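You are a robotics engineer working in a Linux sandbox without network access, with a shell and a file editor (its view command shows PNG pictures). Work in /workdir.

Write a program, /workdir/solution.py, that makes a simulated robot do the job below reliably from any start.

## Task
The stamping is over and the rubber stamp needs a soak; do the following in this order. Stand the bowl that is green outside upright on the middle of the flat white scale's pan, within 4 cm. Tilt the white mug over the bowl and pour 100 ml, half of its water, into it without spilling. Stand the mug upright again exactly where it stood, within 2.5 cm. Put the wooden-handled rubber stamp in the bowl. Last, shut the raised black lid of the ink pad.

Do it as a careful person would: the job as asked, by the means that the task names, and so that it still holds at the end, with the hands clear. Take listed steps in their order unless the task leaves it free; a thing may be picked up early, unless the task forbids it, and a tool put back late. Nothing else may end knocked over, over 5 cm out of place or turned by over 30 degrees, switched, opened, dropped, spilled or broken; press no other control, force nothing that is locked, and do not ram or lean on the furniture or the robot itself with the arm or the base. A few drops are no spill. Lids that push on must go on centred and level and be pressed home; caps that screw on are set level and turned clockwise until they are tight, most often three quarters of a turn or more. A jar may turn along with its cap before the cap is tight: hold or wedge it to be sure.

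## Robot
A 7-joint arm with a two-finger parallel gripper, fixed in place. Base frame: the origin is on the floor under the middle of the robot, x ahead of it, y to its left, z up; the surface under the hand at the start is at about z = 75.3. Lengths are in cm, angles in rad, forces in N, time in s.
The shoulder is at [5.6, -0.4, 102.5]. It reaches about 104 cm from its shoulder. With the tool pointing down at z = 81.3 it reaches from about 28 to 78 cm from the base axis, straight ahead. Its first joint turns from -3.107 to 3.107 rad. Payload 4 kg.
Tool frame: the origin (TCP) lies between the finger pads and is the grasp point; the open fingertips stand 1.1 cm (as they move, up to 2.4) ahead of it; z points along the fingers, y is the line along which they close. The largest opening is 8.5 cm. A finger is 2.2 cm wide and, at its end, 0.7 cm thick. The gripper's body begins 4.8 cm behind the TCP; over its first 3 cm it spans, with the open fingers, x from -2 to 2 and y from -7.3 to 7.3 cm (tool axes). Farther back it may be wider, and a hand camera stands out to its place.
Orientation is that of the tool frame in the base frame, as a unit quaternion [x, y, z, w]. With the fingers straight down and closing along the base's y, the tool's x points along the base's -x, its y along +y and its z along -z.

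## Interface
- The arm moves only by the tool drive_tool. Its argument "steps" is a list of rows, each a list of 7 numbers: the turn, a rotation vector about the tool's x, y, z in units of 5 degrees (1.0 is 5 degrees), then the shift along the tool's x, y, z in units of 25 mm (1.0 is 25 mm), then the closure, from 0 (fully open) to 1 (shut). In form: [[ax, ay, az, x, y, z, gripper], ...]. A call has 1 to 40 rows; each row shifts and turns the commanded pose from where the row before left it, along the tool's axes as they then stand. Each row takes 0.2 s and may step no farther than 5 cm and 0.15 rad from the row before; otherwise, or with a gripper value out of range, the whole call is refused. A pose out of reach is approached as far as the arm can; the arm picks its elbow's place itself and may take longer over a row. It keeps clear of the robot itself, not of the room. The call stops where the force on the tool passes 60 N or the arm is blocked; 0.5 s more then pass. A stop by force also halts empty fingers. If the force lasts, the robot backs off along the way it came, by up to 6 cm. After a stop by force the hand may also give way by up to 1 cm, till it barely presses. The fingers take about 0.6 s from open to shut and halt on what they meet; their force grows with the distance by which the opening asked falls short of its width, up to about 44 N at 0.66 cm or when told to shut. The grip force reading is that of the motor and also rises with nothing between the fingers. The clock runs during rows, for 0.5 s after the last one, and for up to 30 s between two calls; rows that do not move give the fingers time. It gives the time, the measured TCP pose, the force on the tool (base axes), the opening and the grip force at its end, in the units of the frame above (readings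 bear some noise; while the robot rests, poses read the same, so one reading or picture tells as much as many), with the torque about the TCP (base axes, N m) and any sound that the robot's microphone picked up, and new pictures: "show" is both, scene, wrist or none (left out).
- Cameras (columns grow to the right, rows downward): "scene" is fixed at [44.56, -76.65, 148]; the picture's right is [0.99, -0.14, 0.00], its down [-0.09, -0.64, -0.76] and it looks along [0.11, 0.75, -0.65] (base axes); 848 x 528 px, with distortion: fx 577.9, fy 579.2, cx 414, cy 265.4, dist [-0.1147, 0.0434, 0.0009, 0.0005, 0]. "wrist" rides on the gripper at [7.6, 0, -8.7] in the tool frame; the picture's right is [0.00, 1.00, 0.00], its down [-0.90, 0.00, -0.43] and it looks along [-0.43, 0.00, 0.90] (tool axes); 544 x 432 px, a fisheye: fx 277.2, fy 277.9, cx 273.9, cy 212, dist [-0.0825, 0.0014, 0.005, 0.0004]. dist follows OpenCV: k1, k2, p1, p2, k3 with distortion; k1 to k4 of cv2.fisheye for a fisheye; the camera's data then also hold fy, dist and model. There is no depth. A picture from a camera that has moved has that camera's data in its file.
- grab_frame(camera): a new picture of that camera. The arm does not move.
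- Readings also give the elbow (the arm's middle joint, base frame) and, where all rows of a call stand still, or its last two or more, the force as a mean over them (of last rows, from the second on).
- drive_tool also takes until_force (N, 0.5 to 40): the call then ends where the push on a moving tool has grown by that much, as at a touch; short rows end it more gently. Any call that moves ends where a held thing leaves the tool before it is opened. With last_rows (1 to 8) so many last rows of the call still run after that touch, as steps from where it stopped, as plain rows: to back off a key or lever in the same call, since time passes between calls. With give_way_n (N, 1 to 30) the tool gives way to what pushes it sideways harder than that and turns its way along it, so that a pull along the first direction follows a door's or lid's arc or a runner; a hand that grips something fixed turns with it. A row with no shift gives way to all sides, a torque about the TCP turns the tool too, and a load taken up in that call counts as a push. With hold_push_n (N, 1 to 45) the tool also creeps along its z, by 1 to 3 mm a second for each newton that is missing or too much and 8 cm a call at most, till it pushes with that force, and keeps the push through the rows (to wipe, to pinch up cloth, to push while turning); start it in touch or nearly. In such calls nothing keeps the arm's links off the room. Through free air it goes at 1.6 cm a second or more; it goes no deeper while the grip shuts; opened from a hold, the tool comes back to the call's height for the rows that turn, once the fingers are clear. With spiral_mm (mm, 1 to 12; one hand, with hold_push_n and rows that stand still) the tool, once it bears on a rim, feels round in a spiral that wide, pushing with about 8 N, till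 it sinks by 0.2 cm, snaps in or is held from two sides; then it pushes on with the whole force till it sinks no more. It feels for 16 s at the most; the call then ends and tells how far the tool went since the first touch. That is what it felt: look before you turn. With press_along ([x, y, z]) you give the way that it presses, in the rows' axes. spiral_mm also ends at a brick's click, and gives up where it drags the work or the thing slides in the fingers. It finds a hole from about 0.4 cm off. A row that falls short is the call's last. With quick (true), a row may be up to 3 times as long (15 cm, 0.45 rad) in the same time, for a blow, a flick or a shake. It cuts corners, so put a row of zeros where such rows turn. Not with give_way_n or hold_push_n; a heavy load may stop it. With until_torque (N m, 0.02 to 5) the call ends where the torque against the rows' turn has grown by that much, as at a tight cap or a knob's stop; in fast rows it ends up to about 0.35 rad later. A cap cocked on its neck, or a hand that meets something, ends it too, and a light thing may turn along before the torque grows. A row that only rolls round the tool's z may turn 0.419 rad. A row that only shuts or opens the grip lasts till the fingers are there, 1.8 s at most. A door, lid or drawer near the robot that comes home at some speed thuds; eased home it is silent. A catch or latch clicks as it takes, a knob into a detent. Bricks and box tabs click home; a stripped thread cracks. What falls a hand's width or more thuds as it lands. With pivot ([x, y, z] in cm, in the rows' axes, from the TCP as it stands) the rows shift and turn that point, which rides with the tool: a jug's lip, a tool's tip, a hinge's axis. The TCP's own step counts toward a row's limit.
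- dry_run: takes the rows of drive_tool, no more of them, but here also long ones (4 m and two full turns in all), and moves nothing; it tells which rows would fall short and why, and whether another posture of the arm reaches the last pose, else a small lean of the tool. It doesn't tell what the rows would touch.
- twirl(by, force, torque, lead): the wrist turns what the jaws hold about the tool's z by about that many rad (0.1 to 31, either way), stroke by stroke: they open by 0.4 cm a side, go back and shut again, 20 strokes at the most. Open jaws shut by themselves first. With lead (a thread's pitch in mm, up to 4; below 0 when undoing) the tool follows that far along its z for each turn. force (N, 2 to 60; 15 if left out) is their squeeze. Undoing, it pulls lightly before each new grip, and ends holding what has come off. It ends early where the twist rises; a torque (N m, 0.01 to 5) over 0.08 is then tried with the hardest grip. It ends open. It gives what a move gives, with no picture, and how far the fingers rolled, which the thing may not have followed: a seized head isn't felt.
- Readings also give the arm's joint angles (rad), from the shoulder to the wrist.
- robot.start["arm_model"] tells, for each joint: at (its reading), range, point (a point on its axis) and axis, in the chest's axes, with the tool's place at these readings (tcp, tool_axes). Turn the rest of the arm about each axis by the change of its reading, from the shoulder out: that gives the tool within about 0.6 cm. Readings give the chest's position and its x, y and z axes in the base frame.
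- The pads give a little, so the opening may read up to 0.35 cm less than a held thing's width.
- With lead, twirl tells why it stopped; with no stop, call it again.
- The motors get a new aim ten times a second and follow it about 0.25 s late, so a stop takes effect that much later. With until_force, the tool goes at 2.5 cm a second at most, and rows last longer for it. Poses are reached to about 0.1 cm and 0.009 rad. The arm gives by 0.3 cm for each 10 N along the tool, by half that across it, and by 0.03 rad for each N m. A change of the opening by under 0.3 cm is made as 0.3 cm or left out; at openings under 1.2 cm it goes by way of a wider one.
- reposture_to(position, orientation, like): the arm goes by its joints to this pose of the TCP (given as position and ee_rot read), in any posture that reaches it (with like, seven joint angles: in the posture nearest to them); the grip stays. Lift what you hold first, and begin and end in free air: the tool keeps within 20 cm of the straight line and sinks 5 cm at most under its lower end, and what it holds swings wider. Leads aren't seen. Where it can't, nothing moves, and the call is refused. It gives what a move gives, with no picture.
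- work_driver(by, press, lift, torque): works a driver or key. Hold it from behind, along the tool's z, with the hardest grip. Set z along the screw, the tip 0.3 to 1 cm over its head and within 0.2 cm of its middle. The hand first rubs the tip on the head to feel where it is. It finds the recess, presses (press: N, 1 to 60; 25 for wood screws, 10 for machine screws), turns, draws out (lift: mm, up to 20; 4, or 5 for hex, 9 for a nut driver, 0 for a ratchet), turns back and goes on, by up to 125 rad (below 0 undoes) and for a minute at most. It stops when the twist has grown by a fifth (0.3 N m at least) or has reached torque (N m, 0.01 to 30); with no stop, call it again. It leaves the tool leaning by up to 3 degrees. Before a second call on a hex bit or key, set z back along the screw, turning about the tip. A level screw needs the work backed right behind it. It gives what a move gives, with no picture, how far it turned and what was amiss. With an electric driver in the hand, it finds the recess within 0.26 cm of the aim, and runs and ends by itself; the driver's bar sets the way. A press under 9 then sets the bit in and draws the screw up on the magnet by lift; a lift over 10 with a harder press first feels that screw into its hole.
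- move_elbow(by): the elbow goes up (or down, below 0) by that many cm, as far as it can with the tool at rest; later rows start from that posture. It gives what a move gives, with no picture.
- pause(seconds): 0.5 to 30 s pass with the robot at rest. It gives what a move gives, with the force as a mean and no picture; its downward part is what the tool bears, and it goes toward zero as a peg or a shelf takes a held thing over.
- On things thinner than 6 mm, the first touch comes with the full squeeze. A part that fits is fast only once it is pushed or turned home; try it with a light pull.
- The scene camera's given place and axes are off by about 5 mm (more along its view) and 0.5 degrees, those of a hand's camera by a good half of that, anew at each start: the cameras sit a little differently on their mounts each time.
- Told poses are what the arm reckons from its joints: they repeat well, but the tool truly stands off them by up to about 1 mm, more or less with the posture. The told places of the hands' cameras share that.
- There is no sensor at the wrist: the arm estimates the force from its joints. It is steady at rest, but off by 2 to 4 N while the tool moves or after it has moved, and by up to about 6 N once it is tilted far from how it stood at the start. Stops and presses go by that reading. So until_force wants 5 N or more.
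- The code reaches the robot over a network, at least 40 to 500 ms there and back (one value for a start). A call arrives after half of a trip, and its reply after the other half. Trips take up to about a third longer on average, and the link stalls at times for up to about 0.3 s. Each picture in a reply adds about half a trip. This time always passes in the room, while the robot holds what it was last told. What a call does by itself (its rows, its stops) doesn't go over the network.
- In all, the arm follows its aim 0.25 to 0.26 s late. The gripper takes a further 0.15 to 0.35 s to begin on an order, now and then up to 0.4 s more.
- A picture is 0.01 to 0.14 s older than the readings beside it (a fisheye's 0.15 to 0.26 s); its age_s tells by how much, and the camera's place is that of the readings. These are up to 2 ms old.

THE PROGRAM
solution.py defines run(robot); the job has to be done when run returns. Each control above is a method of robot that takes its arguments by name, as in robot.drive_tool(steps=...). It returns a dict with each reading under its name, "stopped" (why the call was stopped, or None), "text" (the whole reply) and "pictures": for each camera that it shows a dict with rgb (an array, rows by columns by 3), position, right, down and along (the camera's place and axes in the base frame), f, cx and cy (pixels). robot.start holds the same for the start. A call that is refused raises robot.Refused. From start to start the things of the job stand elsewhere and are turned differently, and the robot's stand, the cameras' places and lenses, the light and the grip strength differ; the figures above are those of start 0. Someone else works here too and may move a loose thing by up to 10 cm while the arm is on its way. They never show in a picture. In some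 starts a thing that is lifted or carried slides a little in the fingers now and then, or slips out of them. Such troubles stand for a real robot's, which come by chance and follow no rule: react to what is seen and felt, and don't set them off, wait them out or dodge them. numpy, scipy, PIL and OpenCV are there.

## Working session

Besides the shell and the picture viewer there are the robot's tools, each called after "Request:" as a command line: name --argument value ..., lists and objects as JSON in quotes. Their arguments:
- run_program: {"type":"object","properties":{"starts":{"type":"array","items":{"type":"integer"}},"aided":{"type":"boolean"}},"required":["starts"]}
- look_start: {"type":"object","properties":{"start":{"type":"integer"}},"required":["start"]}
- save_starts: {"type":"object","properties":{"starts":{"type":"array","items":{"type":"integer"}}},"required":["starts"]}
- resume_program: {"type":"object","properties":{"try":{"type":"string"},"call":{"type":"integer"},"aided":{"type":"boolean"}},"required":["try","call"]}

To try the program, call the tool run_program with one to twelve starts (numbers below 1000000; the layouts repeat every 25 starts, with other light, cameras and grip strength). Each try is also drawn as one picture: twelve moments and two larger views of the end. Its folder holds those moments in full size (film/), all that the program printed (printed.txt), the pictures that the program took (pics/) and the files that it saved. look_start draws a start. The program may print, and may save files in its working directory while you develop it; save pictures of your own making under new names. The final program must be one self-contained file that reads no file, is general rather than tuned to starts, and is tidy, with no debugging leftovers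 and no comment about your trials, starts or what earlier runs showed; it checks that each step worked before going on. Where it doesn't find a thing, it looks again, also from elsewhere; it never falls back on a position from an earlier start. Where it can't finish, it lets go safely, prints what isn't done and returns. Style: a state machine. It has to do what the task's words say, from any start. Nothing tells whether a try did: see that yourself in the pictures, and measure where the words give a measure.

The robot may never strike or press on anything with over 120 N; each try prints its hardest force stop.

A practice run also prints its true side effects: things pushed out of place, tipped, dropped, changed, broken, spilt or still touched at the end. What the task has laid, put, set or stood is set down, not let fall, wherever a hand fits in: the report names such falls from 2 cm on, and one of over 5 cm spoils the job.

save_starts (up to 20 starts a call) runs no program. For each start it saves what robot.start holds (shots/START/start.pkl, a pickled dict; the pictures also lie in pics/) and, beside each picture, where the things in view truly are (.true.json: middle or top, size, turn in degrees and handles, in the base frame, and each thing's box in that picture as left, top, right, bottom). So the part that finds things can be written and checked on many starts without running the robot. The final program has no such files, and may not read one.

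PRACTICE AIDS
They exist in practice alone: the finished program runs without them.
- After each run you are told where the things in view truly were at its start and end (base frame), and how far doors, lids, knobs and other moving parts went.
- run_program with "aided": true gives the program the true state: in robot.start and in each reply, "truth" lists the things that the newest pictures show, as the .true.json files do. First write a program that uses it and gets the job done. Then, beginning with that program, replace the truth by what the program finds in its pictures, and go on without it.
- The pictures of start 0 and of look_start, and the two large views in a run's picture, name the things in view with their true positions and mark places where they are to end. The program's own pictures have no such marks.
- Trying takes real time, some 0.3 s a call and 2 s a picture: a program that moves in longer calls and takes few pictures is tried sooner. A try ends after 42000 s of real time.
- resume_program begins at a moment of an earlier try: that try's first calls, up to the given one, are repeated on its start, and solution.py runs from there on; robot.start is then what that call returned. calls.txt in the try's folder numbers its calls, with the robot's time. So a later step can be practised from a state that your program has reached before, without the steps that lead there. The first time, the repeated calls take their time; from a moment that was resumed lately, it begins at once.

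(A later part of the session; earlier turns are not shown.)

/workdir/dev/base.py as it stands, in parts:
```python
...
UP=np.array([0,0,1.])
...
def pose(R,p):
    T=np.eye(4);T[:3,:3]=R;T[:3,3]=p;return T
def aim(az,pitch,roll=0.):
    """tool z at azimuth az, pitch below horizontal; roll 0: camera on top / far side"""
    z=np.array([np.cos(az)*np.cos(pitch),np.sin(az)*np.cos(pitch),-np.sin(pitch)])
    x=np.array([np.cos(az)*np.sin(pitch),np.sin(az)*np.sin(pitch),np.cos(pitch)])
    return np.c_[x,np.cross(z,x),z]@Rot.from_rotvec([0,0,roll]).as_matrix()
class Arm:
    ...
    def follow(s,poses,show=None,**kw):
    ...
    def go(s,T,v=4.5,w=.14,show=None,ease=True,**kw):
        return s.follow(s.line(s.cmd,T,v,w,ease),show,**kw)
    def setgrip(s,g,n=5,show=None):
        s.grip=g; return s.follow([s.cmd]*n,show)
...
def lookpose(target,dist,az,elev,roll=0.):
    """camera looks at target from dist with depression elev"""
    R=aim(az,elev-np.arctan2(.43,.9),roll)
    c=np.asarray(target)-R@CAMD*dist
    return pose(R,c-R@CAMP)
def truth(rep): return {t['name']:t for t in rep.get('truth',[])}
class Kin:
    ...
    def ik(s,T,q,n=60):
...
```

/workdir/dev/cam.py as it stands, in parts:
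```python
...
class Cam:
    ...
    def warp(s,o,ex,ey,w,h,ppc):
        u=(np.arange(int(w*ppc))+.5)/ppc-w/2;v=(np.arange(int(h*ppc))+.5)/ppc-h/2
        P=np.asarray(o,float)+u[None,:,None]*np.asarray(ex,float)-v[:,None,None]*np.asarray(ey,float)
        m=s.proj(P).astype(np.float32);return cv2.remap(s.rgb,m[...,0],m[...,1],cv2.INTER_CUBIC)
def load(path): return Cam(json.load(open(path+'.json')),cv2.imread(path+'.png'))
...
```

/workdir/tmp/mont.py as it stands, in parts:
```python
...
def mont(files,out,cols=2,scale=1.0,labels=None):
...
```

```bash
cd /workdir && python3 - <<'E'
import re,ast
for l in open('runs/004_start0/printed.txt'):
    l=l.rstrip()
    if l.startswith('   TRUE'):
        d=ast.literal_eval(l[8:]); 
        if d: print('      ',d['name'],d['centre'],{k:v for k,v in d.items() if k not in('name','centre','size','handles','axis','moves','shut_open','foot_top_z')})
    elif l.startswith('t '): print(re.sub(r' q .*','',re.sub(r'err \[.*?\] \[.*?\] ','',l)))
    elif l.startswith('STOP') or 'sound' in l or 'hear' in l: print(l[:80])
E
ls runs/004_start0/pics/*wrist.png | xargs -n1 basename | cut -c1-3 | tr '\n' ' '
```

```text
t 10.5 pos [72.04, -2.92, 85.56] F [0.0, -0.9, 0.0] M [-0.24, 0.27, 0.03] w 4.28 0.1
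t 12.5 pos [75.93, -0.95, 79.98] F [-0.6, -0.3, 0.8] M [-0.24, 0.11, -0.27] w 4.28 0.1
t 15.1 pos [75.97, -0.98, 79.94] F [0.1, 0.2, -0.6] M [-0.46, 0.32, -0.1] w 1.12 43.4
       weighing bowl [77.6, 5.3, 78.4] {'yaw': 175.0, 'tilt': 9}
t 17.1 pos [75.97, -0.95, 86.02] F [-0.4, 0.8, -4.5] M [-0.46, 0.09, -0.15] w 1.12 43.7
       weighing bowl [77.6, 5.3, 84.5] {'yaw': 175.0, 'tilt': 9}
t 21.5 pos [78.64, -28.95, 85.9] F [0.7, 0.5, -2.6] M [-0.43, 0.38, -0.33] w 1.05 44.3
       weighing bowl [83.7, -24.8, 84.5] {'yaw': 138.0, 'tilt': 13}
t 23.3 pos [78.63, -29.04, 82.7] F [0.5, 0.1, -1.4] M [-0.42, 0.6, -0.12] w 1.05 43.9
t 25.8 pos [78.78, -28.94, 81.23] F [-0.5, 0.6, 2.2] M [-0.42, 0.31, -0.08] w 1.05 43.6
       weighing bowl [83.9, -24.7, 79.9] {'yaw': 138.0, 'tilt': 13}
t 29.2 pos [78.77, -28.92, 81.23] F [0.7, 0.4, 0.2] M [-0.43, 0.26, -0.02] w 3.45 0.4
       weighing bowl [84.1, -24.1, 79.3] {'yaw': 140.0, 'tilt': 0}
t 31.6 pos [74.44, -28.3, 86.51] F [1.0, 0.0, -1.4] M [-0.13, 0.24, -0.22] w 3.45 0.0
       weighing bowl [83.9, -24.2, 79.3] {'yaw': 139.0, 'tilt': 0}
t 33.8 pos [77.57, -32.58, 86.45] F [-0.5, 0.2, -1.1] M [-0.22, 0.14, -0.03] w 8.47 0.0
t 37.2 pos [53.27, -5.28, 92.17] F [1.3, -0.5, -1.0] M [-0.03, 0.2, -0.17] w 8.47 0.0
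t 38.7 pos [53.23, -5.22, 82.15] F [0.7, -0.9, 0.5] M [-0.11, 0.32, 0.09] w 8.47 0.1
t 41.7 pos [60.22, -4.62, 82.19] F [-0.4, 1.3, -0.4] M [-0.36, 0.27, -0.32] w 8.47 0.1
       mug [62.1, -4.5, 79.7] {'yaw': 5.0, 'tilt': 0}
t 44.1 pos [60.18, -4.6, 82.21] F [-0.2, 0.6, 0.3] M [-0.36, 0.43, -0.33] w 7.72 43.1
       mug [62.1, -4.4, 79.8] {'yaw': 5.0, 'tilt': 0}
t 47.3 pos [60.23, -4.62, 90.19] F [0.6, 1.2, -6.9] M [-0.41, 0.34, -0.2] w 7.72 43.9
       mug [62.1, -4.4, 87.7] {'yaw': 5.0, 'tilt': 0}
t 51.7 pos [84.02, -18.82, 89.76] F [1.2, 0.6, -5.9] M [-0.26, 0.31, -0.35] w 7.72 43.2
       mug [85.4, -20.0, 87.0] {'yaw': -40.0, 'tilt': 1}
t 55.2 pos [84.21, -18.24, 88.6] F [0.4, 1.1, -5.0] M [-0.5, 0.21, -0.19] w 7.72 43.7
       mug [85.9, -17.6, 85.8] {'yaw': -34.0, 'tilt': 39}
t 59.0 pos [84.17, -18.28, 88.09] F [1.1, 0.9, -5.0] M [-0.46, 0.36, -0.12] w 7.72 43.4
       mug [85.9, -17.5, 85.4] {'yaw': -33.0, 'tilt': 43}
       weighing bowl [83.9, -24.2, 79.3] {'yaw': 139.0, 'tilt': 0}
t 62.8 pos [84.11, -18.35, 87.76] F [1.0, 1.6, -4.9] M [-0.59, 0.37, -0.28] w 7.72 43.8
       mug [85.9, -17.3, 85.1] {'yaw': -31.0, 'tilt': 47}
       weighing bowl [83.9, -24.2, 79.3] {'yaw': 139.0, 'tilt': 0}
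t 66.6 pos [84.14, -18.42, 87.56] F [0.1, 1.5, -4.7] M [-0.39, 0.32, -0.12] w 7.72 43.5
       mug [86.0, -17.3, 85.0] {'yaw': -30.0, 'tilt': 50}
       weighing bowl [83.9, -24.2, 79.3] {'yaw': 139.0, 'tilt': 0}
t 70.5 pos [84.1, -18.56, 87.38] F [0.2, 0.7, -4.5] M [-0.21, 0.33, -0.04] w 7.72 43.6
       mug [86.0, -17.2, 85.0] {'yaw': -28.0, 'tilt': 55}
       weighing bowl [83.9, -24.2, 79.3] {'yaw': 139.0, 'tilt': 0}
t 74.3 pos [84.08, -18.7, 87.21] F [0.1, 0.8, -3.6] M [-0.56, 0.72, -0.11] w 7.72 43.9
       mug [86.0, -17.2, 84.9] {'yaw': -26.0, 'tilt': 59}
       weighing bowl [83.9, -24.2, 79.3] {'yaw': 139.0, 'tilt': 0}
t 78.1 pos [84.03, -18.87, 87.18] F [0.3, 0.9, -3.5] M [-0.29, 0.6, -0.22] w 7.72 43.6
       mug [85.9, -17.2, 85.0] {'yaw': -24.0, 'tilt': 63}
       weighing bowl [83.9, -24.2, 79.3] {'yaw': 139.0, 'tilt': 0}
t 82.7 pos [83.99, -18.85, 89.7] F [2.2, 1.7, -4.1] M [-0.52, 0.41, -0.34] w 7.72 43.9
       mug [85.4, -20.0, 87.0] {'yaw': -40.0, 'tilt': 1}
t 87.0 pos [60.16, -4.59, 90.21] F [1.5, 0.6, -5.7] M [-0.3, 0.39, 0.01] w 7.72 43.8
t 89.1 pos [60.21, -4.57, 83.1] F [0.6, 0.1, -2.7] M [-0.23, 0.51, 0.0] w 7.72 43.8
STOPPED stopped in row 6: the force on the tool changed by as much as was asked;
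t 91.0 pos [60.17, -4.54, 82.54] F [0.6, 0.0, -2.4] M [-0.22, 0.51, 0.02] w 7.72 44.5
       mug [62.0, -4.3, 79.8] {'yaw': 5.0, 'tilt': 1}
t 93.2 pos [60.18, -4.55, 82.53] F [0.9, 0.2, 0.1] M [-0.22, 0.4, -0.01] w 8.53 0.1
t 96.1 pos [53.19, -5.23, 82.51] F [1.5, 0.3, -1.1] M [-0.14, 0.56, -0.09] w 8.53 0.0
       mug [61.9, -4.3, 79.7] {'yaw': 5.0, 'tilt': 0}
t 97.7 pos [53.13, -5.18, 94.56] F [0.3, 1.2, -1.9] M [-0.43, 0.25, -0.16] w 8.53 0.0
t 100.9 pos [77.52, -28.73, 86.5] F [-0.3, 1.2, -0.9] M [-0.34, 0.22, -0.16] w 8.53 0.1
t 102.7 pos [65.81, -36.84, 89.34] F [2.1, 0.4, -1.3] M [-0.2, 0.5, -0.29] w 5.92 0.1
t 105.0 pos [65.83, -36.92, 81.29] F [0.4, 0.3, 1.2] M [-0.22, 0.27, -0.23] w 5.92 0.0
t 107.4 pos [65.82, -36.92, 81.3] F [0.5, 0.4, 1.2] M [-0.25, 0.25, -0.21] w 3.05 43.6
       rubber stamp [65.8, -36.9, 78.9] {'yaw': 164.0, 'tilt': 0}
t 110.0 pos [65.81, -36.99, 90.35] F [0.9, 0.3, -2.1] M [-0.2, 0.51, -0.19] w 3.05 43.7
       rubber stamp [65.8, -37.0, 87.9] {'yaw': 164.0, 'tilt': 0}
t 113.4 pos [82.97, -24.71, 90.81] F [-0.3, 0.0, -1.1] M [-0.23, 0.23, -0.12] w 3.05 43.5
t 115.6 pos [83.0, -24.71, 85.07] F [1.5, 0.5, 1.8] M [-0.36, 0.35, -0.11] w 3.08 44.0
STOPPED stopped in row 8: the force on the tool changed by as much as was asked;
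t 117.8 pos [83.18, -24.65, 84.66] F [2.4, 0.9, 2.8] M [-0.08, 0.32, -0.26] w 3.08 43.5
       rubber stamp [83.1, -24.8, 82.4] {'yaw': 164.0, 'tilt': 5}
t 120.2 pos [82.97, -24.72, 84.47] F [1.0, 0.7, -0.9] M [-0.14, 0.39, -0.17] w 5.08 0.0
t 123.2 pos [83.02, -24.7, 94.55] F [0.0, 0.4, -2.4] M [-0.29, 0.13, -0.11] w 5.08 0.1
       rubber stamp [83.6, -24.2, 81.7] {'yaw': 166.0, 'tilt': 16}
t 126.4 pos [49.7, -26.11, 93.07] F [1.5, 0.8, -0.2] M [-0.21, 0.35, -0.09] w 0.0 35.1
t 129.1 pos [49.69, -26.05, 83.06] F [0.1, 0.8, 0.9] M [-0.37, 0.16, 0.03] w 0.0 34.9
t 131.5 pos [49.78, -27.89, 83.96] F [0.8, 2.0, -1.0] M [-0.48, 0.33, -0.22] w 0.0 35.3
       ink pad lid [50.4, -29.0, 79.9] {'pivot': [50.5, -29.5, 76.2], 'now': 82.9}
       ink pad [50.7, -33.2, 75.8] {'yaw': 4.0, 'tilt': 0}
t 133.9 pos [49.91, -29.41, 84.2] F [-0.2, 1.7, -0.9] M [-0.19, 0.23, -0.03] w 0.0 35.7
       ink pad lid [50.5, -29.8, 79.9] {'pivot': [50.5, -29.5, 76.2], 'now': 70.0}
       ink pad [50.7, -33.2, 75.8] {'yaw': 4.0, 'tilt': 0}
t 136.3 pos [49.98, -31.47, 83.86] F [0.4, 1.6, 0.3] M [-0.32, 0.45, -0.05] w 0.0 35.4
       ink pad lid [50.6, -30.9, 79.7] {'pivot': [50.5, -29.5, 76.2], 'now': 51.8}
       ink pad [50.7, -33.2, 75.8] {'yaw': 4.0, 'tilt': 0}
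t 138.8 pos [50.19, -34.01, 82.16] F [-0.1, 1.9, -0.4] M [-0.33, 0.1, -0.03] w 0.0 35.1
       ink pad lid [50.7, -33.0, 77.5] {'pivot': [50.5, -29.5, 76.2], 'now': 4.0}
       ink pad [50.7, -33.2, 75.8] {'yaw': 4.0, 'tilt': 0}
t 141.2 pos [50.32, -35.27, 80.01] F [-2.7, 3.7, 10.3] M [-0.17, 0.35, -0.17] w 0.0 34.2
       ink pad lid [50.8, -33.2, 77.2] {'pivot': [50.6, -29.6, 76.2], 'now': -0.0}
       ink pad [50.8, -33.2, 75.8] {'yaw': 4.0, 'tilt': 0}
STOPPED stopped in row 4: the force on the tool changed by as much as was asked;
t 142.9 pos [50.34, -35.35, 80.07] F [-0.6, 1.2, 2.3] M [-0.05, 0.14, -0.17] w 0.0 34.0
       ink pad lid [50.9, -33.2, 77.2] {'pivot': [50.6, -29.7, 76.2], 'now': -0.0}
       ink pad [50.9, -33.3, 75.8] {'yaw': 4.0, 'tilt': 0}
t 144.5 pos [50.24, -35.33, 92.04] F [0.3, 1.0, -0.6] M [-0.36, 0.31, -0.38] w 0.0 34.8
       ink pad lid [50.9, -33.2, 77.2] {'pivot': [50.6, -29.7, 76.2], 'now': -0.0}
       ink pad [50.9, -33.3, 75.8] {'yaw': 4.0, 'tilt': 0}
000 003 004 005 006 007 009 010 011 012 014 015 016 017 018 019 020 021 022 023 024 025 026 030 032 034 036 037 038 039 041 042 043 045 046 047 048 049 050 051 052 
```

View /workdir/runs/004_start0/film.png

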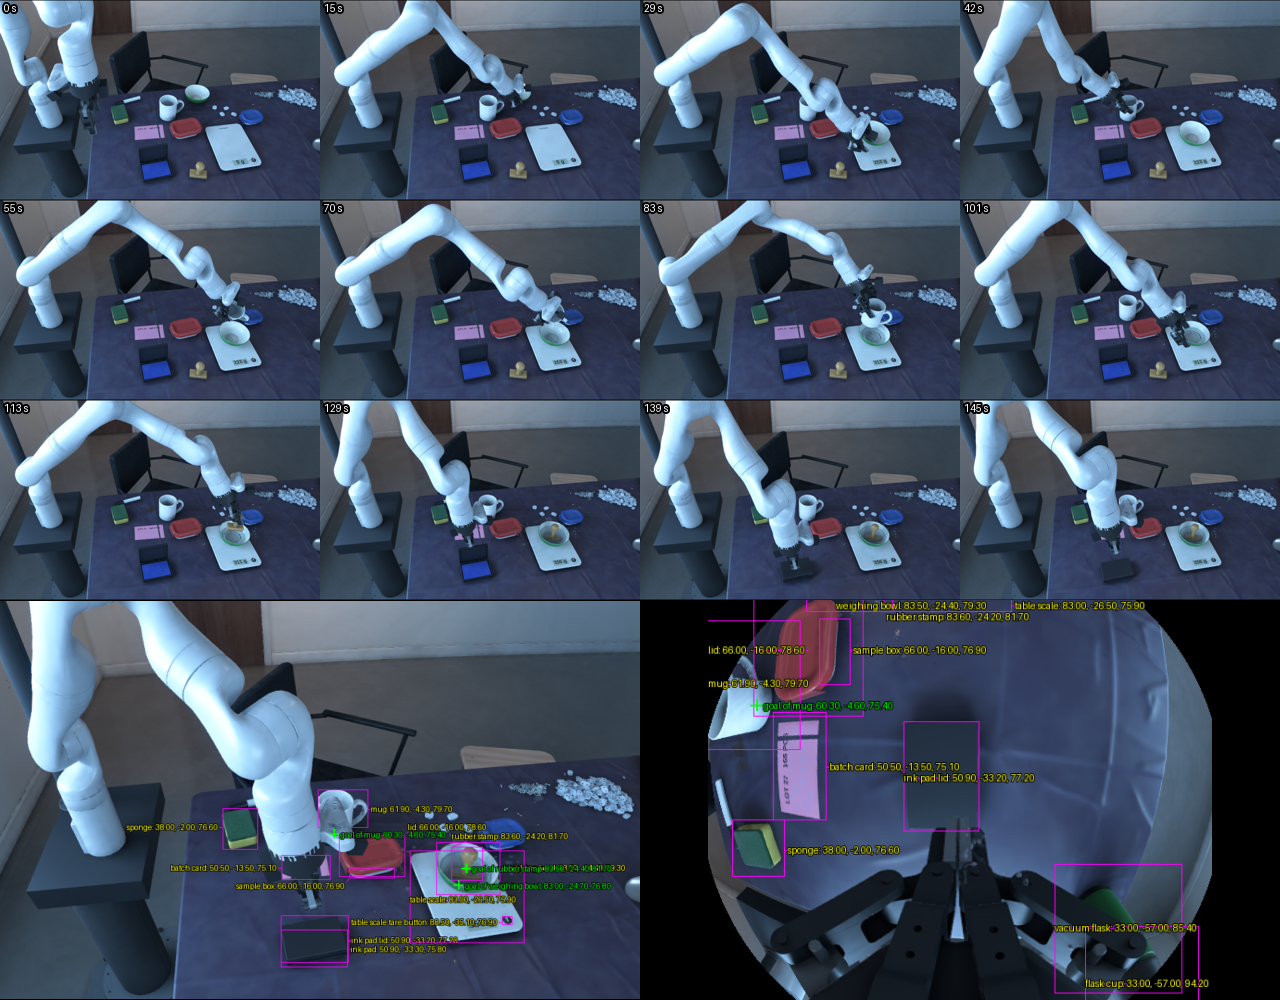

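```bash
cd /workdir && python3 - <<'E'
import sys;sys.path[:0]=['dev','tmp']
from cam import *;from mont import mont
R='runs/004_start0/pics/'
ims=[];L=[]
for n,c in [(9,'scene'),(10,'scene'),(11,'scene'),(12,'wrist')]+[(k,'scene') for k in (12,18,19,20,21,22,23,24,25,26,32)]+[(34,'wrist'),(41,'scene'),(43,'scene')]:
    ims.append(load(R+f'{n:03d}_{c}').warp([83,-35.1,76.8],[1,0,0],[0,1,0],9,4,33));L.append(f'{n}{c}')
mont(ims,'tmp/a.png',6,1,L)
mont([R+f'{n:03d}_wrist.png' for n in (5,7,14,16,18,24,34,39,43)],'tmp/b.png',3,1)
E
```

```text
(no output)
```

View /workdir/tmp/a.png

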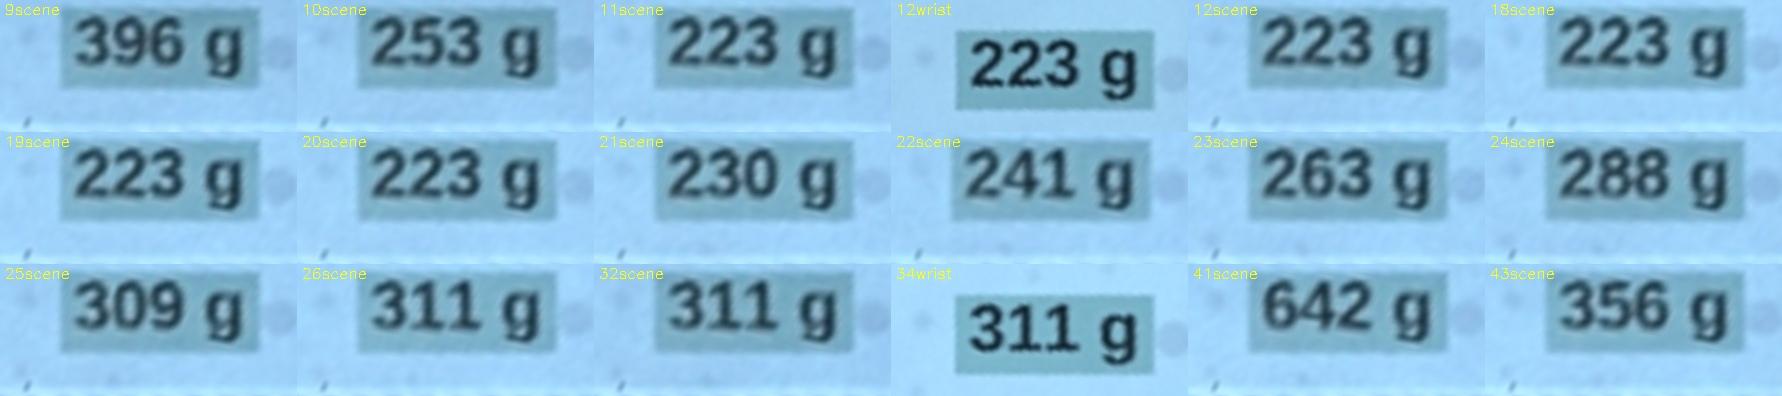

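View /workdir/tmp/b.png

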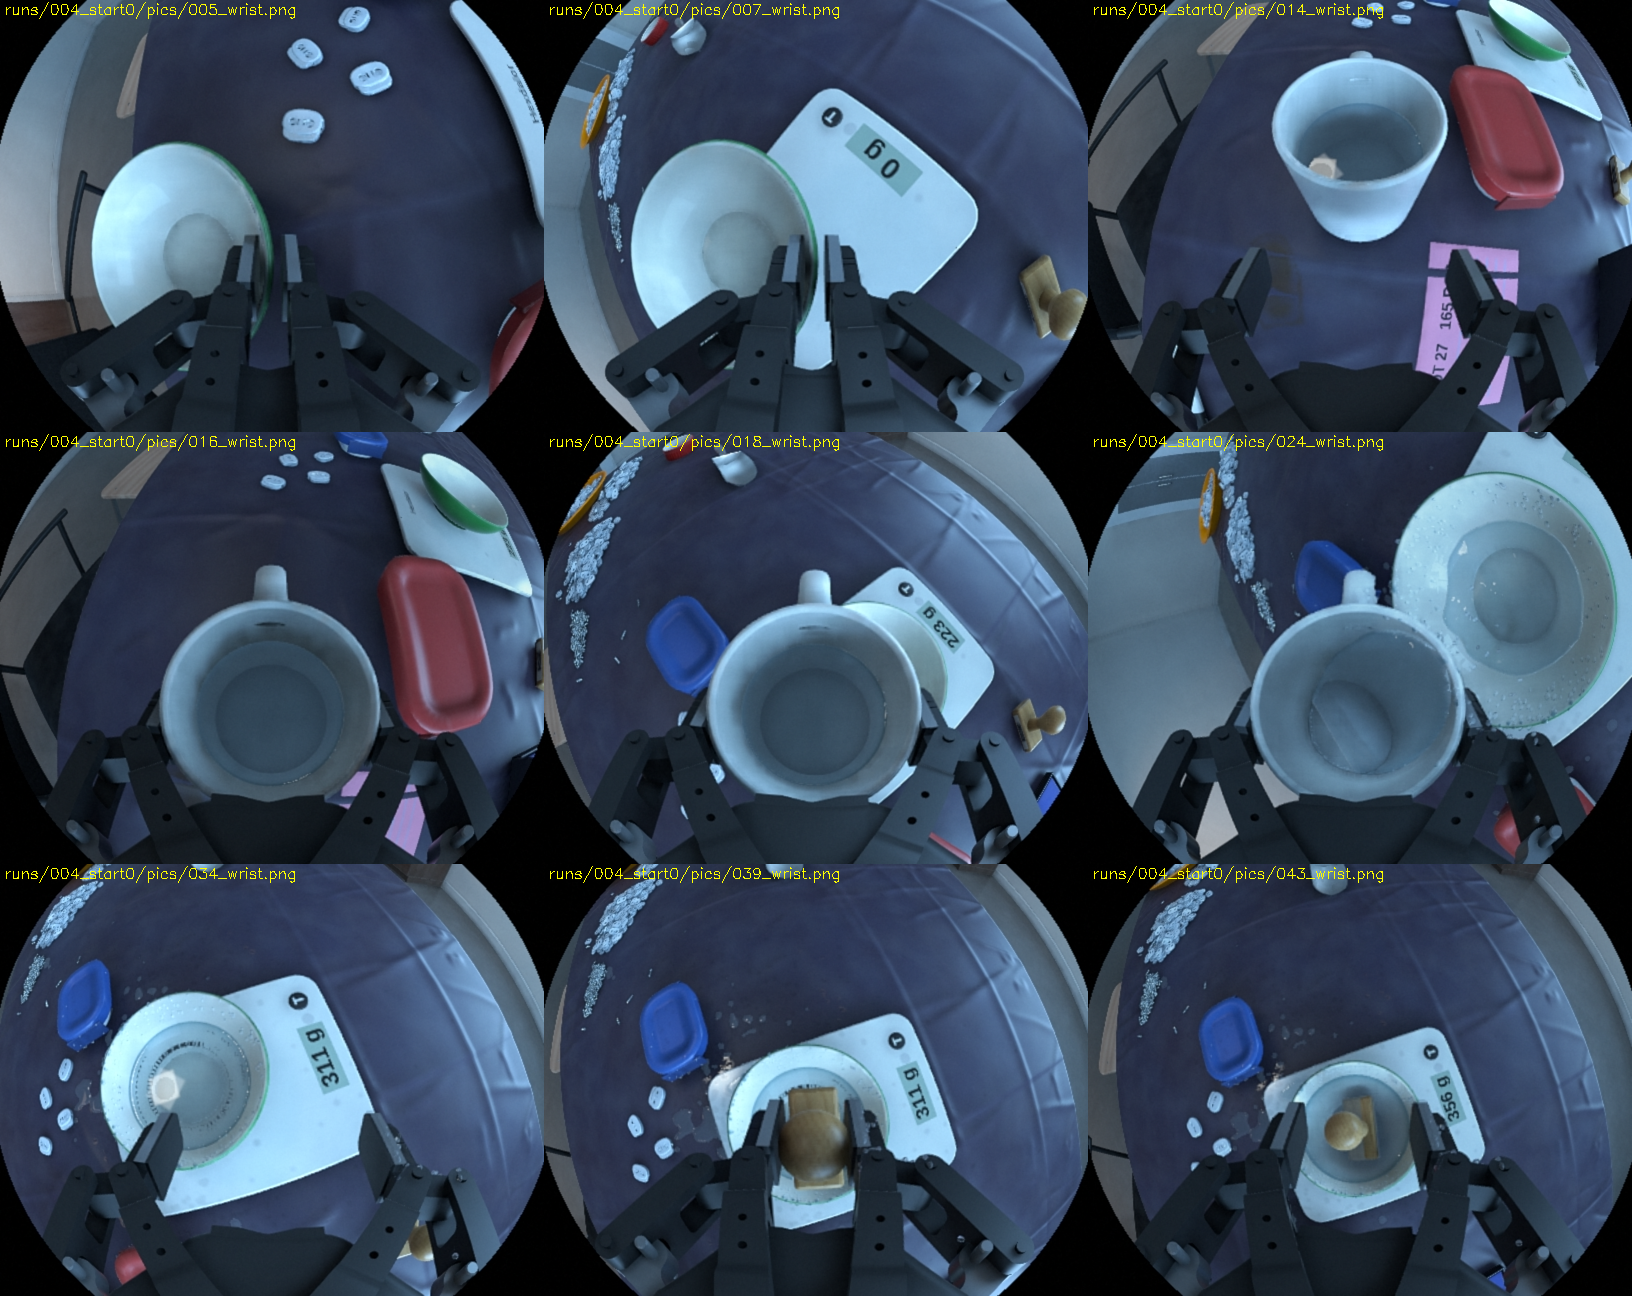

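```bash
cd /workdir && python3 - <<'E'
import sys;sys.path[:0]=['dev','tmp']
from cam import *;from mont import mont
R='runs/004_start0/pics/'
ims=[cv2.imread(R+f'{n:03d}_scene.png')[250:400,540:700] for n in (21,22,23,24,25,26)]
ims=[cv2.resize(i,None,fx=3.4,fy=3.4,interpolation=cv2.INTER_CUBIC) for i in ims]
ims+=[cv2.resize(cv2.imread(R+f'{n:03d}_wrist.png')[80:335,240:512],None,fx=2,fy=2,interpolation=cv2.INTER_CUBIC) for n in (21,22,25)]
mont(ims,'tmp/a.png',3,1)
E
```

```text
(no output)
```

View /workdir/tmp/a.png

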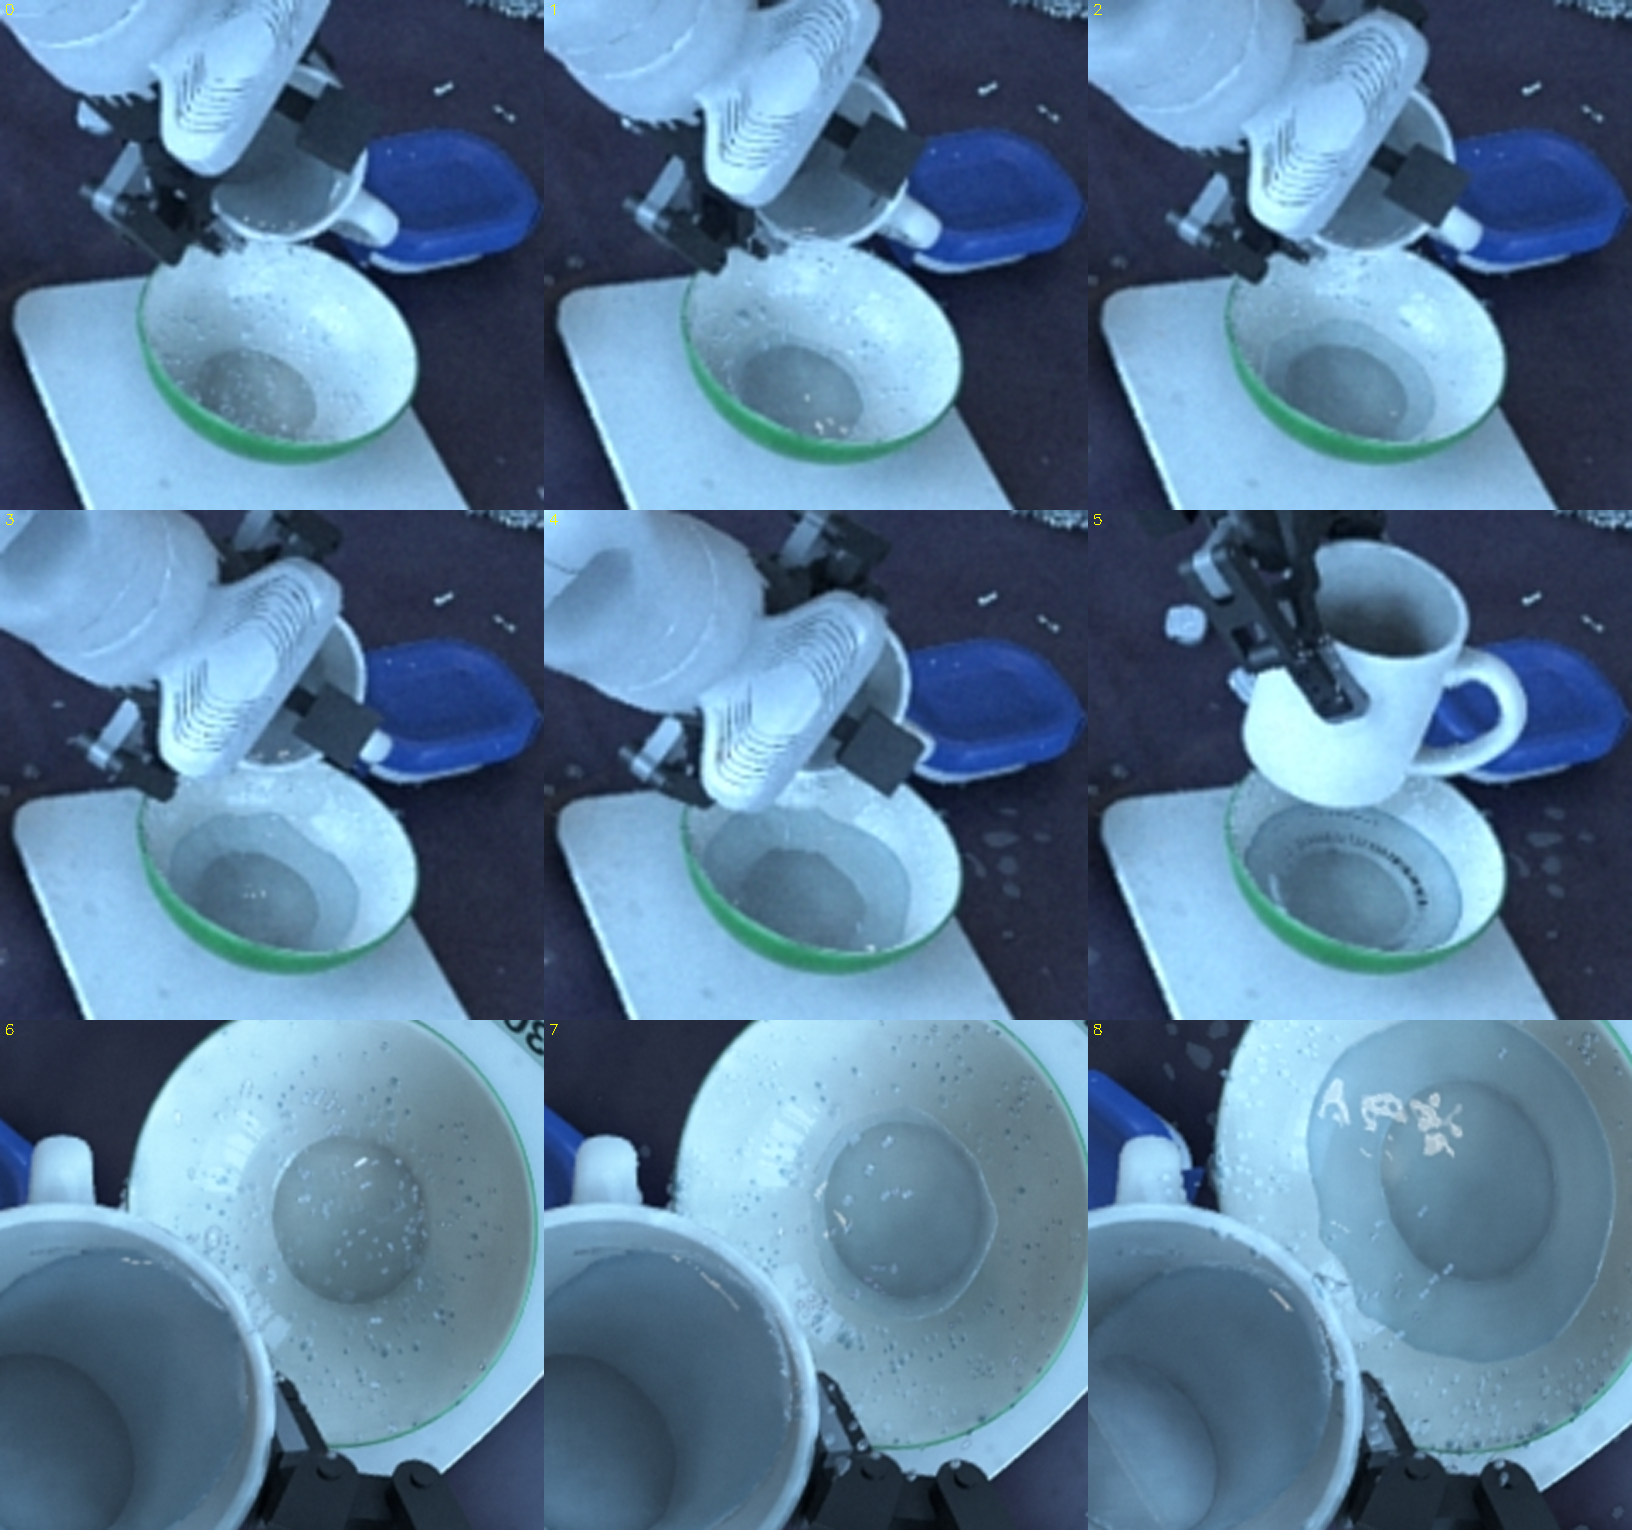

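```bash
cd /workdir
cat >> dev/base.py <<'E'
def show(a,*names):
    t=truth(a.last)
    for n in names:
        d=t.get(n)
        if d: print('   TRUE',n,d['centre'],{k:v for k,v in d.items() if k in('yaw','tilt','now')})
def horiz(az): return np.array([np.cos(az),np.sin(az),0.])
def shift(T,d): U=T.copy();U[:3,3]+=d;return U
def yawed(p,az): return pose(Rot.from_rotvec(UP*az).as_matrix(),p)
E
sed -i "s/print('t',s.last\['time'\].*/print('t',s.last['time'],s.last['position'],'F',s.last['ft_force'],'w',s.last['grip_width'])/" dev/base.py
cat > dev/exp3.py <<'E'
def run(robot):
    a=Arm(robot); r=np.radians; K=Kin(robot.start); tr=truth(robot.start)
    T=pose(aim(0,r(65),0),[60,-10,105])
    q,e=K.ik(T,[-.4,.3,0,1.5,0,1.2,0])
    a.last=robot.reposture_to(position=T[:3,3].tolist(),orientation=Rot.from_matrix(T[:3,:3]).as_quat().tolist(),like=q.tolist());a.cmd=T
    b=np.array(tr['weighing bowl']['centre']);b[2]=75
    al=r(34);be=r(30);u=horiz(r(-100));t=np.cross(UP,u)
    n=u*np.cos(al)-UP*np.sin(al);d=-u*np.sin(al)-UP*np.cos(al)
    z=d*np.cos(be)+t*np.sin(be);y=n;R=np.c_[np.cross(y,z),y,z]
    G=pose(R,b+u*6.15+UP*5.1)
    a.grip=.5
    a.go(shift(G,-z*7));a.go(G,v=2)
    a.setgrip(1.,6,'wrist');show(a,'weighing bowl')
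    a.go(shift(G,UP*6),v=1.5,show='wrist');show(a,'weighing bowl')
    p=np.array(tr['table scale pan']['top'])
    M=yawed(p,r(-35))@pose(np.eye(3),-b)@G
    a.go(shift(M,UP*4.2),v=2.5,show='wrist');show(a,'weighing bowl')
    a.go(shift(M,UP*1.),v=1)
    a.go(shift(M,-UP*1.5),v=.2,ease=False,until_force=6,show='wrist');show(a,'weighing bowl')
    a.setgrip(.6,6,'wrist');show(a,'weighing bowl')
    a.go(shift(a.cmd,-M[:3,2]*7),v=1.5,show='wrist');show(a,'weighing bowl')
    a.grip=0
    a.go(lookpose(p+[0,-10,0],17,r(-20),r(80)),show='both')
    m=tr['mug'];h=horiz(r(m['yaw']));c=np.array(m['centre'])-1.9*h;c[2]=75
    G=pose(aim(r(5),r(45)),c+UP*7.2);f=horiz(r(5))
    a.go(shift(G,-f*7+UP*10));a.go(shift(G,-f*7));a.go(G,v=1);a.setgrip(1.,6)
    a.go(shift(G,UP*8),v=1,show='both');show(a,'mug')
    W=pose(aim(r(-40),r(45)),p+[-6.6,-8.5,7.2])
    a.go(shift(W,UP*6),v=2.5);a.go(shift(W,UP*1),v=1.5);a.go(shift(W,-UP*1.5),v=.2,ease=False,until_force=6)
    a.setgrip(0.,25,'both');show(a,'mug','weighing bowl')
    a.go(W,v=.5);a.setgrip(1.,6);a.go(shift(W,UP*8),v=1,show='both');show(a,'mug')
E
cat dev/base.py dev/exp3.py > solution.py
```

```text
(no output)
```

Request:
run_program --starts '[0]' --aided true

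```text
start 0: the program ran to its end; ended at 69 s after 23 calls; force stops 0; side effects: mug is still touched; picture: runs/005_start0/film.png
truly, at the start (base frame, cm): weighing bowl middle [77.0, 5.0, 77.5], turned 180.0 degrees; table scale pan top [83.0, -24.7, 76.8], turned 0.0 degrees; mug middle [62.1, -4.5, 79.7], turned 5.0 degrees; rubber stamp middle [65.8, -36.9, 78.9], turned 164.0 degrees; ink pad lid middle [50.4, -27.9, 79.6], turned to 100.0 degrees (shut 0.0, open 180.0); flask cup middle [33.0, -57.0, 94.2], turned 180.0 degrees; vacuum flask middle [33.0, -57.0, 85.4], turned 180.0 degrees; ink pad middle [50.7, -33.2, 75.8], turned 4.0 degrees; batch card middle [50.5, -13.5, 75.1], turned -2.0 degrees; sponge middle [38.0, -2.0, 76.6]; lid middle [66.0, -16.0, 78.6], turned -172.0 degrees
truly, at the end (base frame, cm): weighing bowl middle [82.5, -24.7, 79.3], turned 132.0 degrees; mug middle [77.7, -34.1, 89.6], turned -40.0 degrees; rubber stamp middle [65.8, -36.9, 78.9], turned 164.0 degrees; ink pad lid middle [50.4, -27.9, 79.6], turned to 100.0 degrees (shut 0.0, open 180.0); table scale middle [83.0, -26.5, 75.9], turned 0.0 degrees; table scale tare button middle [88.5, -35.1, 76.9], slid to -0.0 (shut 0.0, open 0.2); lid middle [66.0, -16.0, 78.6], turned -172.0 degrees; sample box middle [66.0, -16.0, 76.9], turned -172.0 degrees; ink pad middle [50.7, -33.2, 75.8], turned 4.0 degrees; lid middle [98.0, -13.5, 78.1], turned -175.0 degrees; spring tub middle [98.0, -13.5, 76.6], turned -175.0 degrees; finished cord lock middle [92.0, -8.5, 75.3], turned 140.0 degrees; fitted cord lock slider middle [92.5, -7.9, 75.3], slid to -0.0 (shut 0.0, open 0.3); finished cord lock middle [90.0, -4.0, 75.3], turned -160.0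 degrees; batch card middle [50.5, -13.5, 75.1], turned -2.0 degrees; fitted cord lock slider middle [89.7, -3.3, 75.3], slid to -0.0 (shut 0.0, open 0.3)
truly, parts that move: ink pad lid turns from 0 (shut) to 180 (open) degrees: 100 at the start, 100 to 100 on the way, 100 at the end; fitted cord lock slider slides from 0 (shut) to 3 (open) mm: -0 at the start, -0 to -0 on the way, -0 at the end; table scale tare button slides from 0 (shut) to 2 (open) mm: -0 at the start, -0 to -0 on the way, -0 at the end
t 10.5 [71.89, -3.79, 85.15] F [-0.5, -0.5, 0.0] w 4.28
t 12.3 [75.95, -1.04, 80.07] F [-0.3, -0.2, 0.7] w 4.28
t 14.8 [75.96, -1.03, 80.03] F [0.3, 0.3, -0.2] w 1.0
   TRUE weighing bowl [77.8, 5.5, 79.7] {'yaw': 173.0, 'tilt': 22}
t 16.7 [75.88, -1.03, 86.14] F [0.2, 0.5, -3.4] w 1.0
   TRUE weighing bowl [77.7, 5.4, 85.8] {'yaw': 173.0, 'tilt': 22}
t 21.0 [78.65, -29.06, 86.07] F [0.6, 0.3, -3.0] w 1.0
   TRUE weighing bowl [83.9, -24.8, 85.7] {'yaw': 138.0, 'tilt': 22}
t 22.7 [78.62, -29.02, 82.87] F [0.9, -0.2, -2.2] w 1.0
t 25.9 [78.63, -29.01, 80.51] F [0.7, 1.1, -0.3] w 1.0
   TRUE weighing bowl [83.8, -24.8, 80.2] {'yaw': 138.0, 'tilt': 22}
t 28.3 [78.67, -29.01, 80.41] F [1.2, 1.9, 0.5] w 3.45
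   TRUE weighing bowl [84.0, -23.9, 79.7] {'yaw': 144.0, 'tilt': 8}
t 30.4 [73.78, -29.02, 85.43] F [1.0, 0.7, -0.8] w 3.45
   TRUE weighing bowl [83.3, -24.3, 79.3] {'yaw': 141.0, 'tilt': 0}
t 32.8 [79.19, -33.22, 82.07] F [0.8, 2.2, 1.1] w 8.53
t 36.4 [53.21, -5.2, 92.16] F [2.0, 0.1, -1.6] w 8.47
t 38.0 [53.17, -5.29, 82.11] F [1.2, 1.0, 0.7] w 8.47
t 40.9 [60.2, -4.62, 82.24] F [-0.3, 0.6, -0.8] w 8.47
t 43.1 [60.18, -4.67, 82.26] F [-0.3, 0.9, -0.2] w 7.72
t 46.2 [60.16, -4.63, 90.18] F [0.3, 0.8, -6.7] w 7.72
   TRUE mug [62.1, -4.4, 87.7] {'yaw': 5.0, 'tilt': 0}
t 51.7 [76.43, -33.16, 90.07] F [0.6, 0.5, -5.5] w 7.72
t 53.4 [76.38, -33.2, 84.92] F [1.0, 0.4, -4.2] w 7.72
STOPPED stopped in row 5: the force on the tool changed by as much as was asked; the commanded pose now lies on the row's line, as far along as the tool got
t 55.0 [76.45, -33.2, 84.84] F [0.6, 0.5, -1.8] w 7.72
t 61.6 [76.46, -33.22, 84.75] F [0.8, -0.2, 0.3] w 8.53
   TRUE mug [77.7, -34.2, 81.5] {'yaw': -39.0, 'tilt': 0}
   TRUE weighing bowl [82.5, -24.7, 79.3] {'yaw': 132.0, 'tilt': 0}
t 63.1 [76.42, -33.19, 83.94] F [0.5, -0.4, -0.1] w 8.53
t 65.3 [76.35, -33.18, 83.93] F [0.5, 0.4, -0.2] w 7.72
t 68.4 [76.45, -33.12, 91.95] F [1.0, -0.5, -6.8] w 7.72
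   TRUE mug [77.7, -34.1, 89.6] {'yaw': -40.0, 'tilt': 0}
```

```bash
cd /workdir && cat > dev/exp4.py <<'E'
def run(robot):
    a=Arm(robot); r=np.radians; a.grip=1.
    G=a.cmd.copy();c=G[:3,3]-UP*7.1;b=np.array([82.5,-24.7,76.8])
    lip=horiz(r(-40)+r(PSI))
    L=pose(np.c_[lip,np.cross(UP,lip),UP],c+UP*9.5+lip*3.9)
    LG=np.linalg.inv(L)@G
    l=horiz(r(AZ))
    def at(th):
        R=np.c_[l,np.cross(UP,l),UP]@Rot.from_rotvec([0,th,0]).as_matrix()
        return pose(R,b+l*OFF+UP*(5.+GAP+min(9.5*np.cos(th),(6.2+OFF)/max(np.tan(th),1e-3))))@LG
    a.go(at(0),v=2.5,w=.08)
    a.follow([at(r(x)) for x in np.linspace(0,36,14)[1:]],show='scene');show(a,'mug')
    a.follow([at(r(x)) for x in PROF],show='both');show(a,'mug','weighing bowl')
    a.follow([at(r(x)) for x in np.linspace(PROF[-1],0,BACK)[1:]]);show(a,'mug')
    a.follow([a.cmd]*15,show='both')
    W=pose(aim(r(-40),r(45)),[75.7,-33.6,84])
    a.go(shift(W,UP*7),v=2.5,w=.08);a.go(shift(W,UP*1),v=1.5);a.go(shift(W,-UP*1.5),v=.2,ease=False,until_force=7)
    a.setgrip(0.,25,'both');show(a,'mug','weighing bowl')
    a.go(shift(a.cmd,-horiz(r(-40))*7),v=1);a.go(shift(a.cmd,UP*12));a.go(lookpose([84,-26,77],24,r(-20),r(80)),show='wrist')
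E
cat > tmp/disp.py <<'E'
import sys,glob;sys.path[:0]=['dev','tmp']
from cam import *;from mont import mont
ims=[];L=[]
for d in sys.argv[1:]:
    fs=sorted(glob.glob(f'runs/{d}_*/pics/*_scene.png'))[-4:]+sorted(glob.glob(f'runs/{d}_*/pics/*_wrist.png'))[-2:]
    for f in fs:
        ims.append(load(f[:-4]).warp([83,-35.1,76.8],[1,0,0],[0,1,0],9,4,20));L.append(d+' '+f[-13:-8])
mont(ims,'tmp/a.png',6,1,L)
E
(cat dev/base.py; echo "PSI=-45;AZ=-85;OFF=1.;GAP=.8;PROF=list(np.linspace(36,64,9)[1:])+[64]*8;BACK=12"; cat dev/exp4.py) > solution.py
```

```text
(no output)
```

Request:
resume_program --try "005_start0" --call 23 --aided true

```text
start 0: the program ran to its end; ended at 106 s after 12 calls; force stops 0; side effects: spilled 22 ml or g; something was spilt; picture: runs/006_start0/film.png
truly, at the start (base frame, cm): weighing bowl middle [77.0, 5.0, 77.5], turned 180.0 degrees; table scale pan top [83.0, -24.7, 76.8], turned 0.0 degrees; mug middle [62.1, -4.5, 79.7], turned 5.0 degrees; rubber stamp middle [65.8, -36.9, 78.9], turned 164.0 degrees; ink pad lid middle [50.4, -27.9, 79.6], turned to 100.0 degrees (shut 0.0, open 180.0); flask cup middle [33.0, -57.0, 94.2], turned 180.0 degrees; vacuum flask middle [33.0, -57.0, 85.4], turned 180.0 degrees; ink pad middle [50.7, -33.2, 75.8], turned 4.0 degrees; batch card middle [50.5, -13.5, 75.1], turned -2.0 degrees; sponge middle [38.0, -2.0, 76.6]; lid middle [66.0, -16.0, 78.6], turned -172.0 degrees
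truly, at the end (base frame, cm): weighing bowl middle [82.5, -24.7, 79.3], turned 132.0 degrees; table scale pan top [83.0, -24.7, 76.8], turned 0.0 degrees; mug middle [76.7, -34.5, 81.5], turned -40.0 degrees; rubber stamp middle [65.8, -36.9, 78.9], turned 164.0 degrees; ink pad lid middle [50.4, -27.9, 79.6], turned to 100.0 degrees (shut 0.0, open 180.0); table scale middle [83.0, -26.5, 75.9], turned 0.0 degrees; lid middle [66.0, -16.0, 78.6], turned -172.0 degrees; table scale tare button middle [88.5, -35.1, 76.9], slid to -0.0 (shut 0.0, open 0.2); sample box middle [66.0, -16.0, 76.9], turned -172.0 degrees; fitted cord lock slider middle [85.7, -7.7, 75.3], slid to -0.0 (shut 0.0, open 0.3); finished cord lock middle [86.5, -7.5, 75.3], turned -80.0 degrees; lid middle [98.0, -13.5, 78.1], turned -175.0 degrees; finished cord lock middle [92.0, -8.5, 75.3], turned 140.0 degrees; spring tub middle [98.0, -13.5, 76.6], turned -175.0 degrees; fitted cord lock slider middle [92.5, -7.9, 75.3], slid to -0.0 (shut 0.0, open 0.3); finished cord lock middle [84.5, -2.5, 75.3], turned -115.0 degrees
truly, parts that move: ink pad lid turns from 0 (shut) to 180 (open) degrees: 100 at the start, 100 to 100 on the way, 100 at the end; fitted cord lock slider slides from 0 (shut) to 3 (open) mm: -0 at the start, -0 to -0 on the way, -0 at the end; table scale tare button slides from 0 (shut) to 2 (open) mm: -0 at the start, -0 to -0 on the way, -0 at the end
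t 71.5 [82.23, -21.93, 89.77] F [2.1, -0.3, -5.2] w 7.72
t 74.9 [82.2, -21.23, 90.68] F [0.3, -0.2, -5.3] w 7.72
   TRUE mug [83.3, -20.7, 88.1] {'yaw': -34.0, 'tilt': 36}
t 79.6 [82.25, -21.93, 88.54] F [1.1, 1.4, -3.4] w 7.72
   TRUE mug [83.3, -20.2, 86.4] {'yaw': -19.0, 'tilt': 64}
   TRUE weighing bowl [82.5, -24.7, 79.3] {'yaw': 132.0, 'tilt': 0}
t 82.6 [82.2, -21.85, 89.76] F [2.0, 1.7, -4.0] w 7.72
   TRUE mug [83.4, -22.9, 87.4] {'yaw': -40.0, 'tilt': 0}
t 86.3 [82.22, -21.85, 89.66] F [1.7, 1.5, -4.4] w 7.72
t 88.9 [75.64, -33.65, 90.99] F [1.8, 1.2, -4.7] w 7.72
t 90.7 [75.61, -33.63, 84.98] F [1.2, -0.7, -3.7] w 7.72
STOPPED stopped in row 8: the force on the tool changed by as much as was asked; the commanded pose now lies on the row's line, as far along as the tool got
t 92.9 [75.63, -33.67, 84.26] F [1.5, 0.6, -1.8] w 7.72
t 99.0 [75.64, -33.54, 84.25] F [1.4, -0.1, -0.5] w 8.53
   TRUE mug [76.7, -34.5, 81.5] {'yaw': -40.0, 'tilt': 0}
   TRUE weighing bowl [82.5, -24.7, 79.3] {'yaw': 132.0, 'tilt': 0}
t 102.0 [70.17, -29.13, 84.35] F [1.5, 0.1, -0.5] w 8.53
t 103.7 [70.27, -29.09, 96.33] F [1.8, -0.4, -2.2] w 8.53
t 105.5 [79.01, -24.06, 89.07] F [-0.6, 0.7, 0.2] w 8.53
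```

```bash
cd /workdir; ls runs/006_start0/pics | tr '\n' ' '; python3 tmp/disp.py 005 006; python3 - <<'E'
import sys,glob;sys.path[:0]=['dev','tmp']
from cam import *;from mont import mont
R='runs/006_start0/pics/'
S=sorted(glob.glob(R+'*scene.png'));W=sorted(glob.glob(R+'*wrist.png'))
ims=[cv2.resize(cv2.imread(f)[250:466,480:752],None,fx=2,fy=2,interpolation=cv2.INTER_CUBIC) for f in S[-4:-1]]+[W[-4],W[-3],W[-1]]
mont(ims,'tmp/b.png',3,1)
E
```

```text
032_scene.json 032_scene.png 032_wrist.json 032_wrist.png 034_scene.json 034_scene.png 035_scene.json 035_scene.png 035_wrist.json 035_wrist.png 037_scene.json 037_scene.png 037_wrist.json 037_wrist.png 042_scene.json 042_scene.png 042_wrist.json 042_wrist.png 045_wrist.json 045_wrist.png 
```

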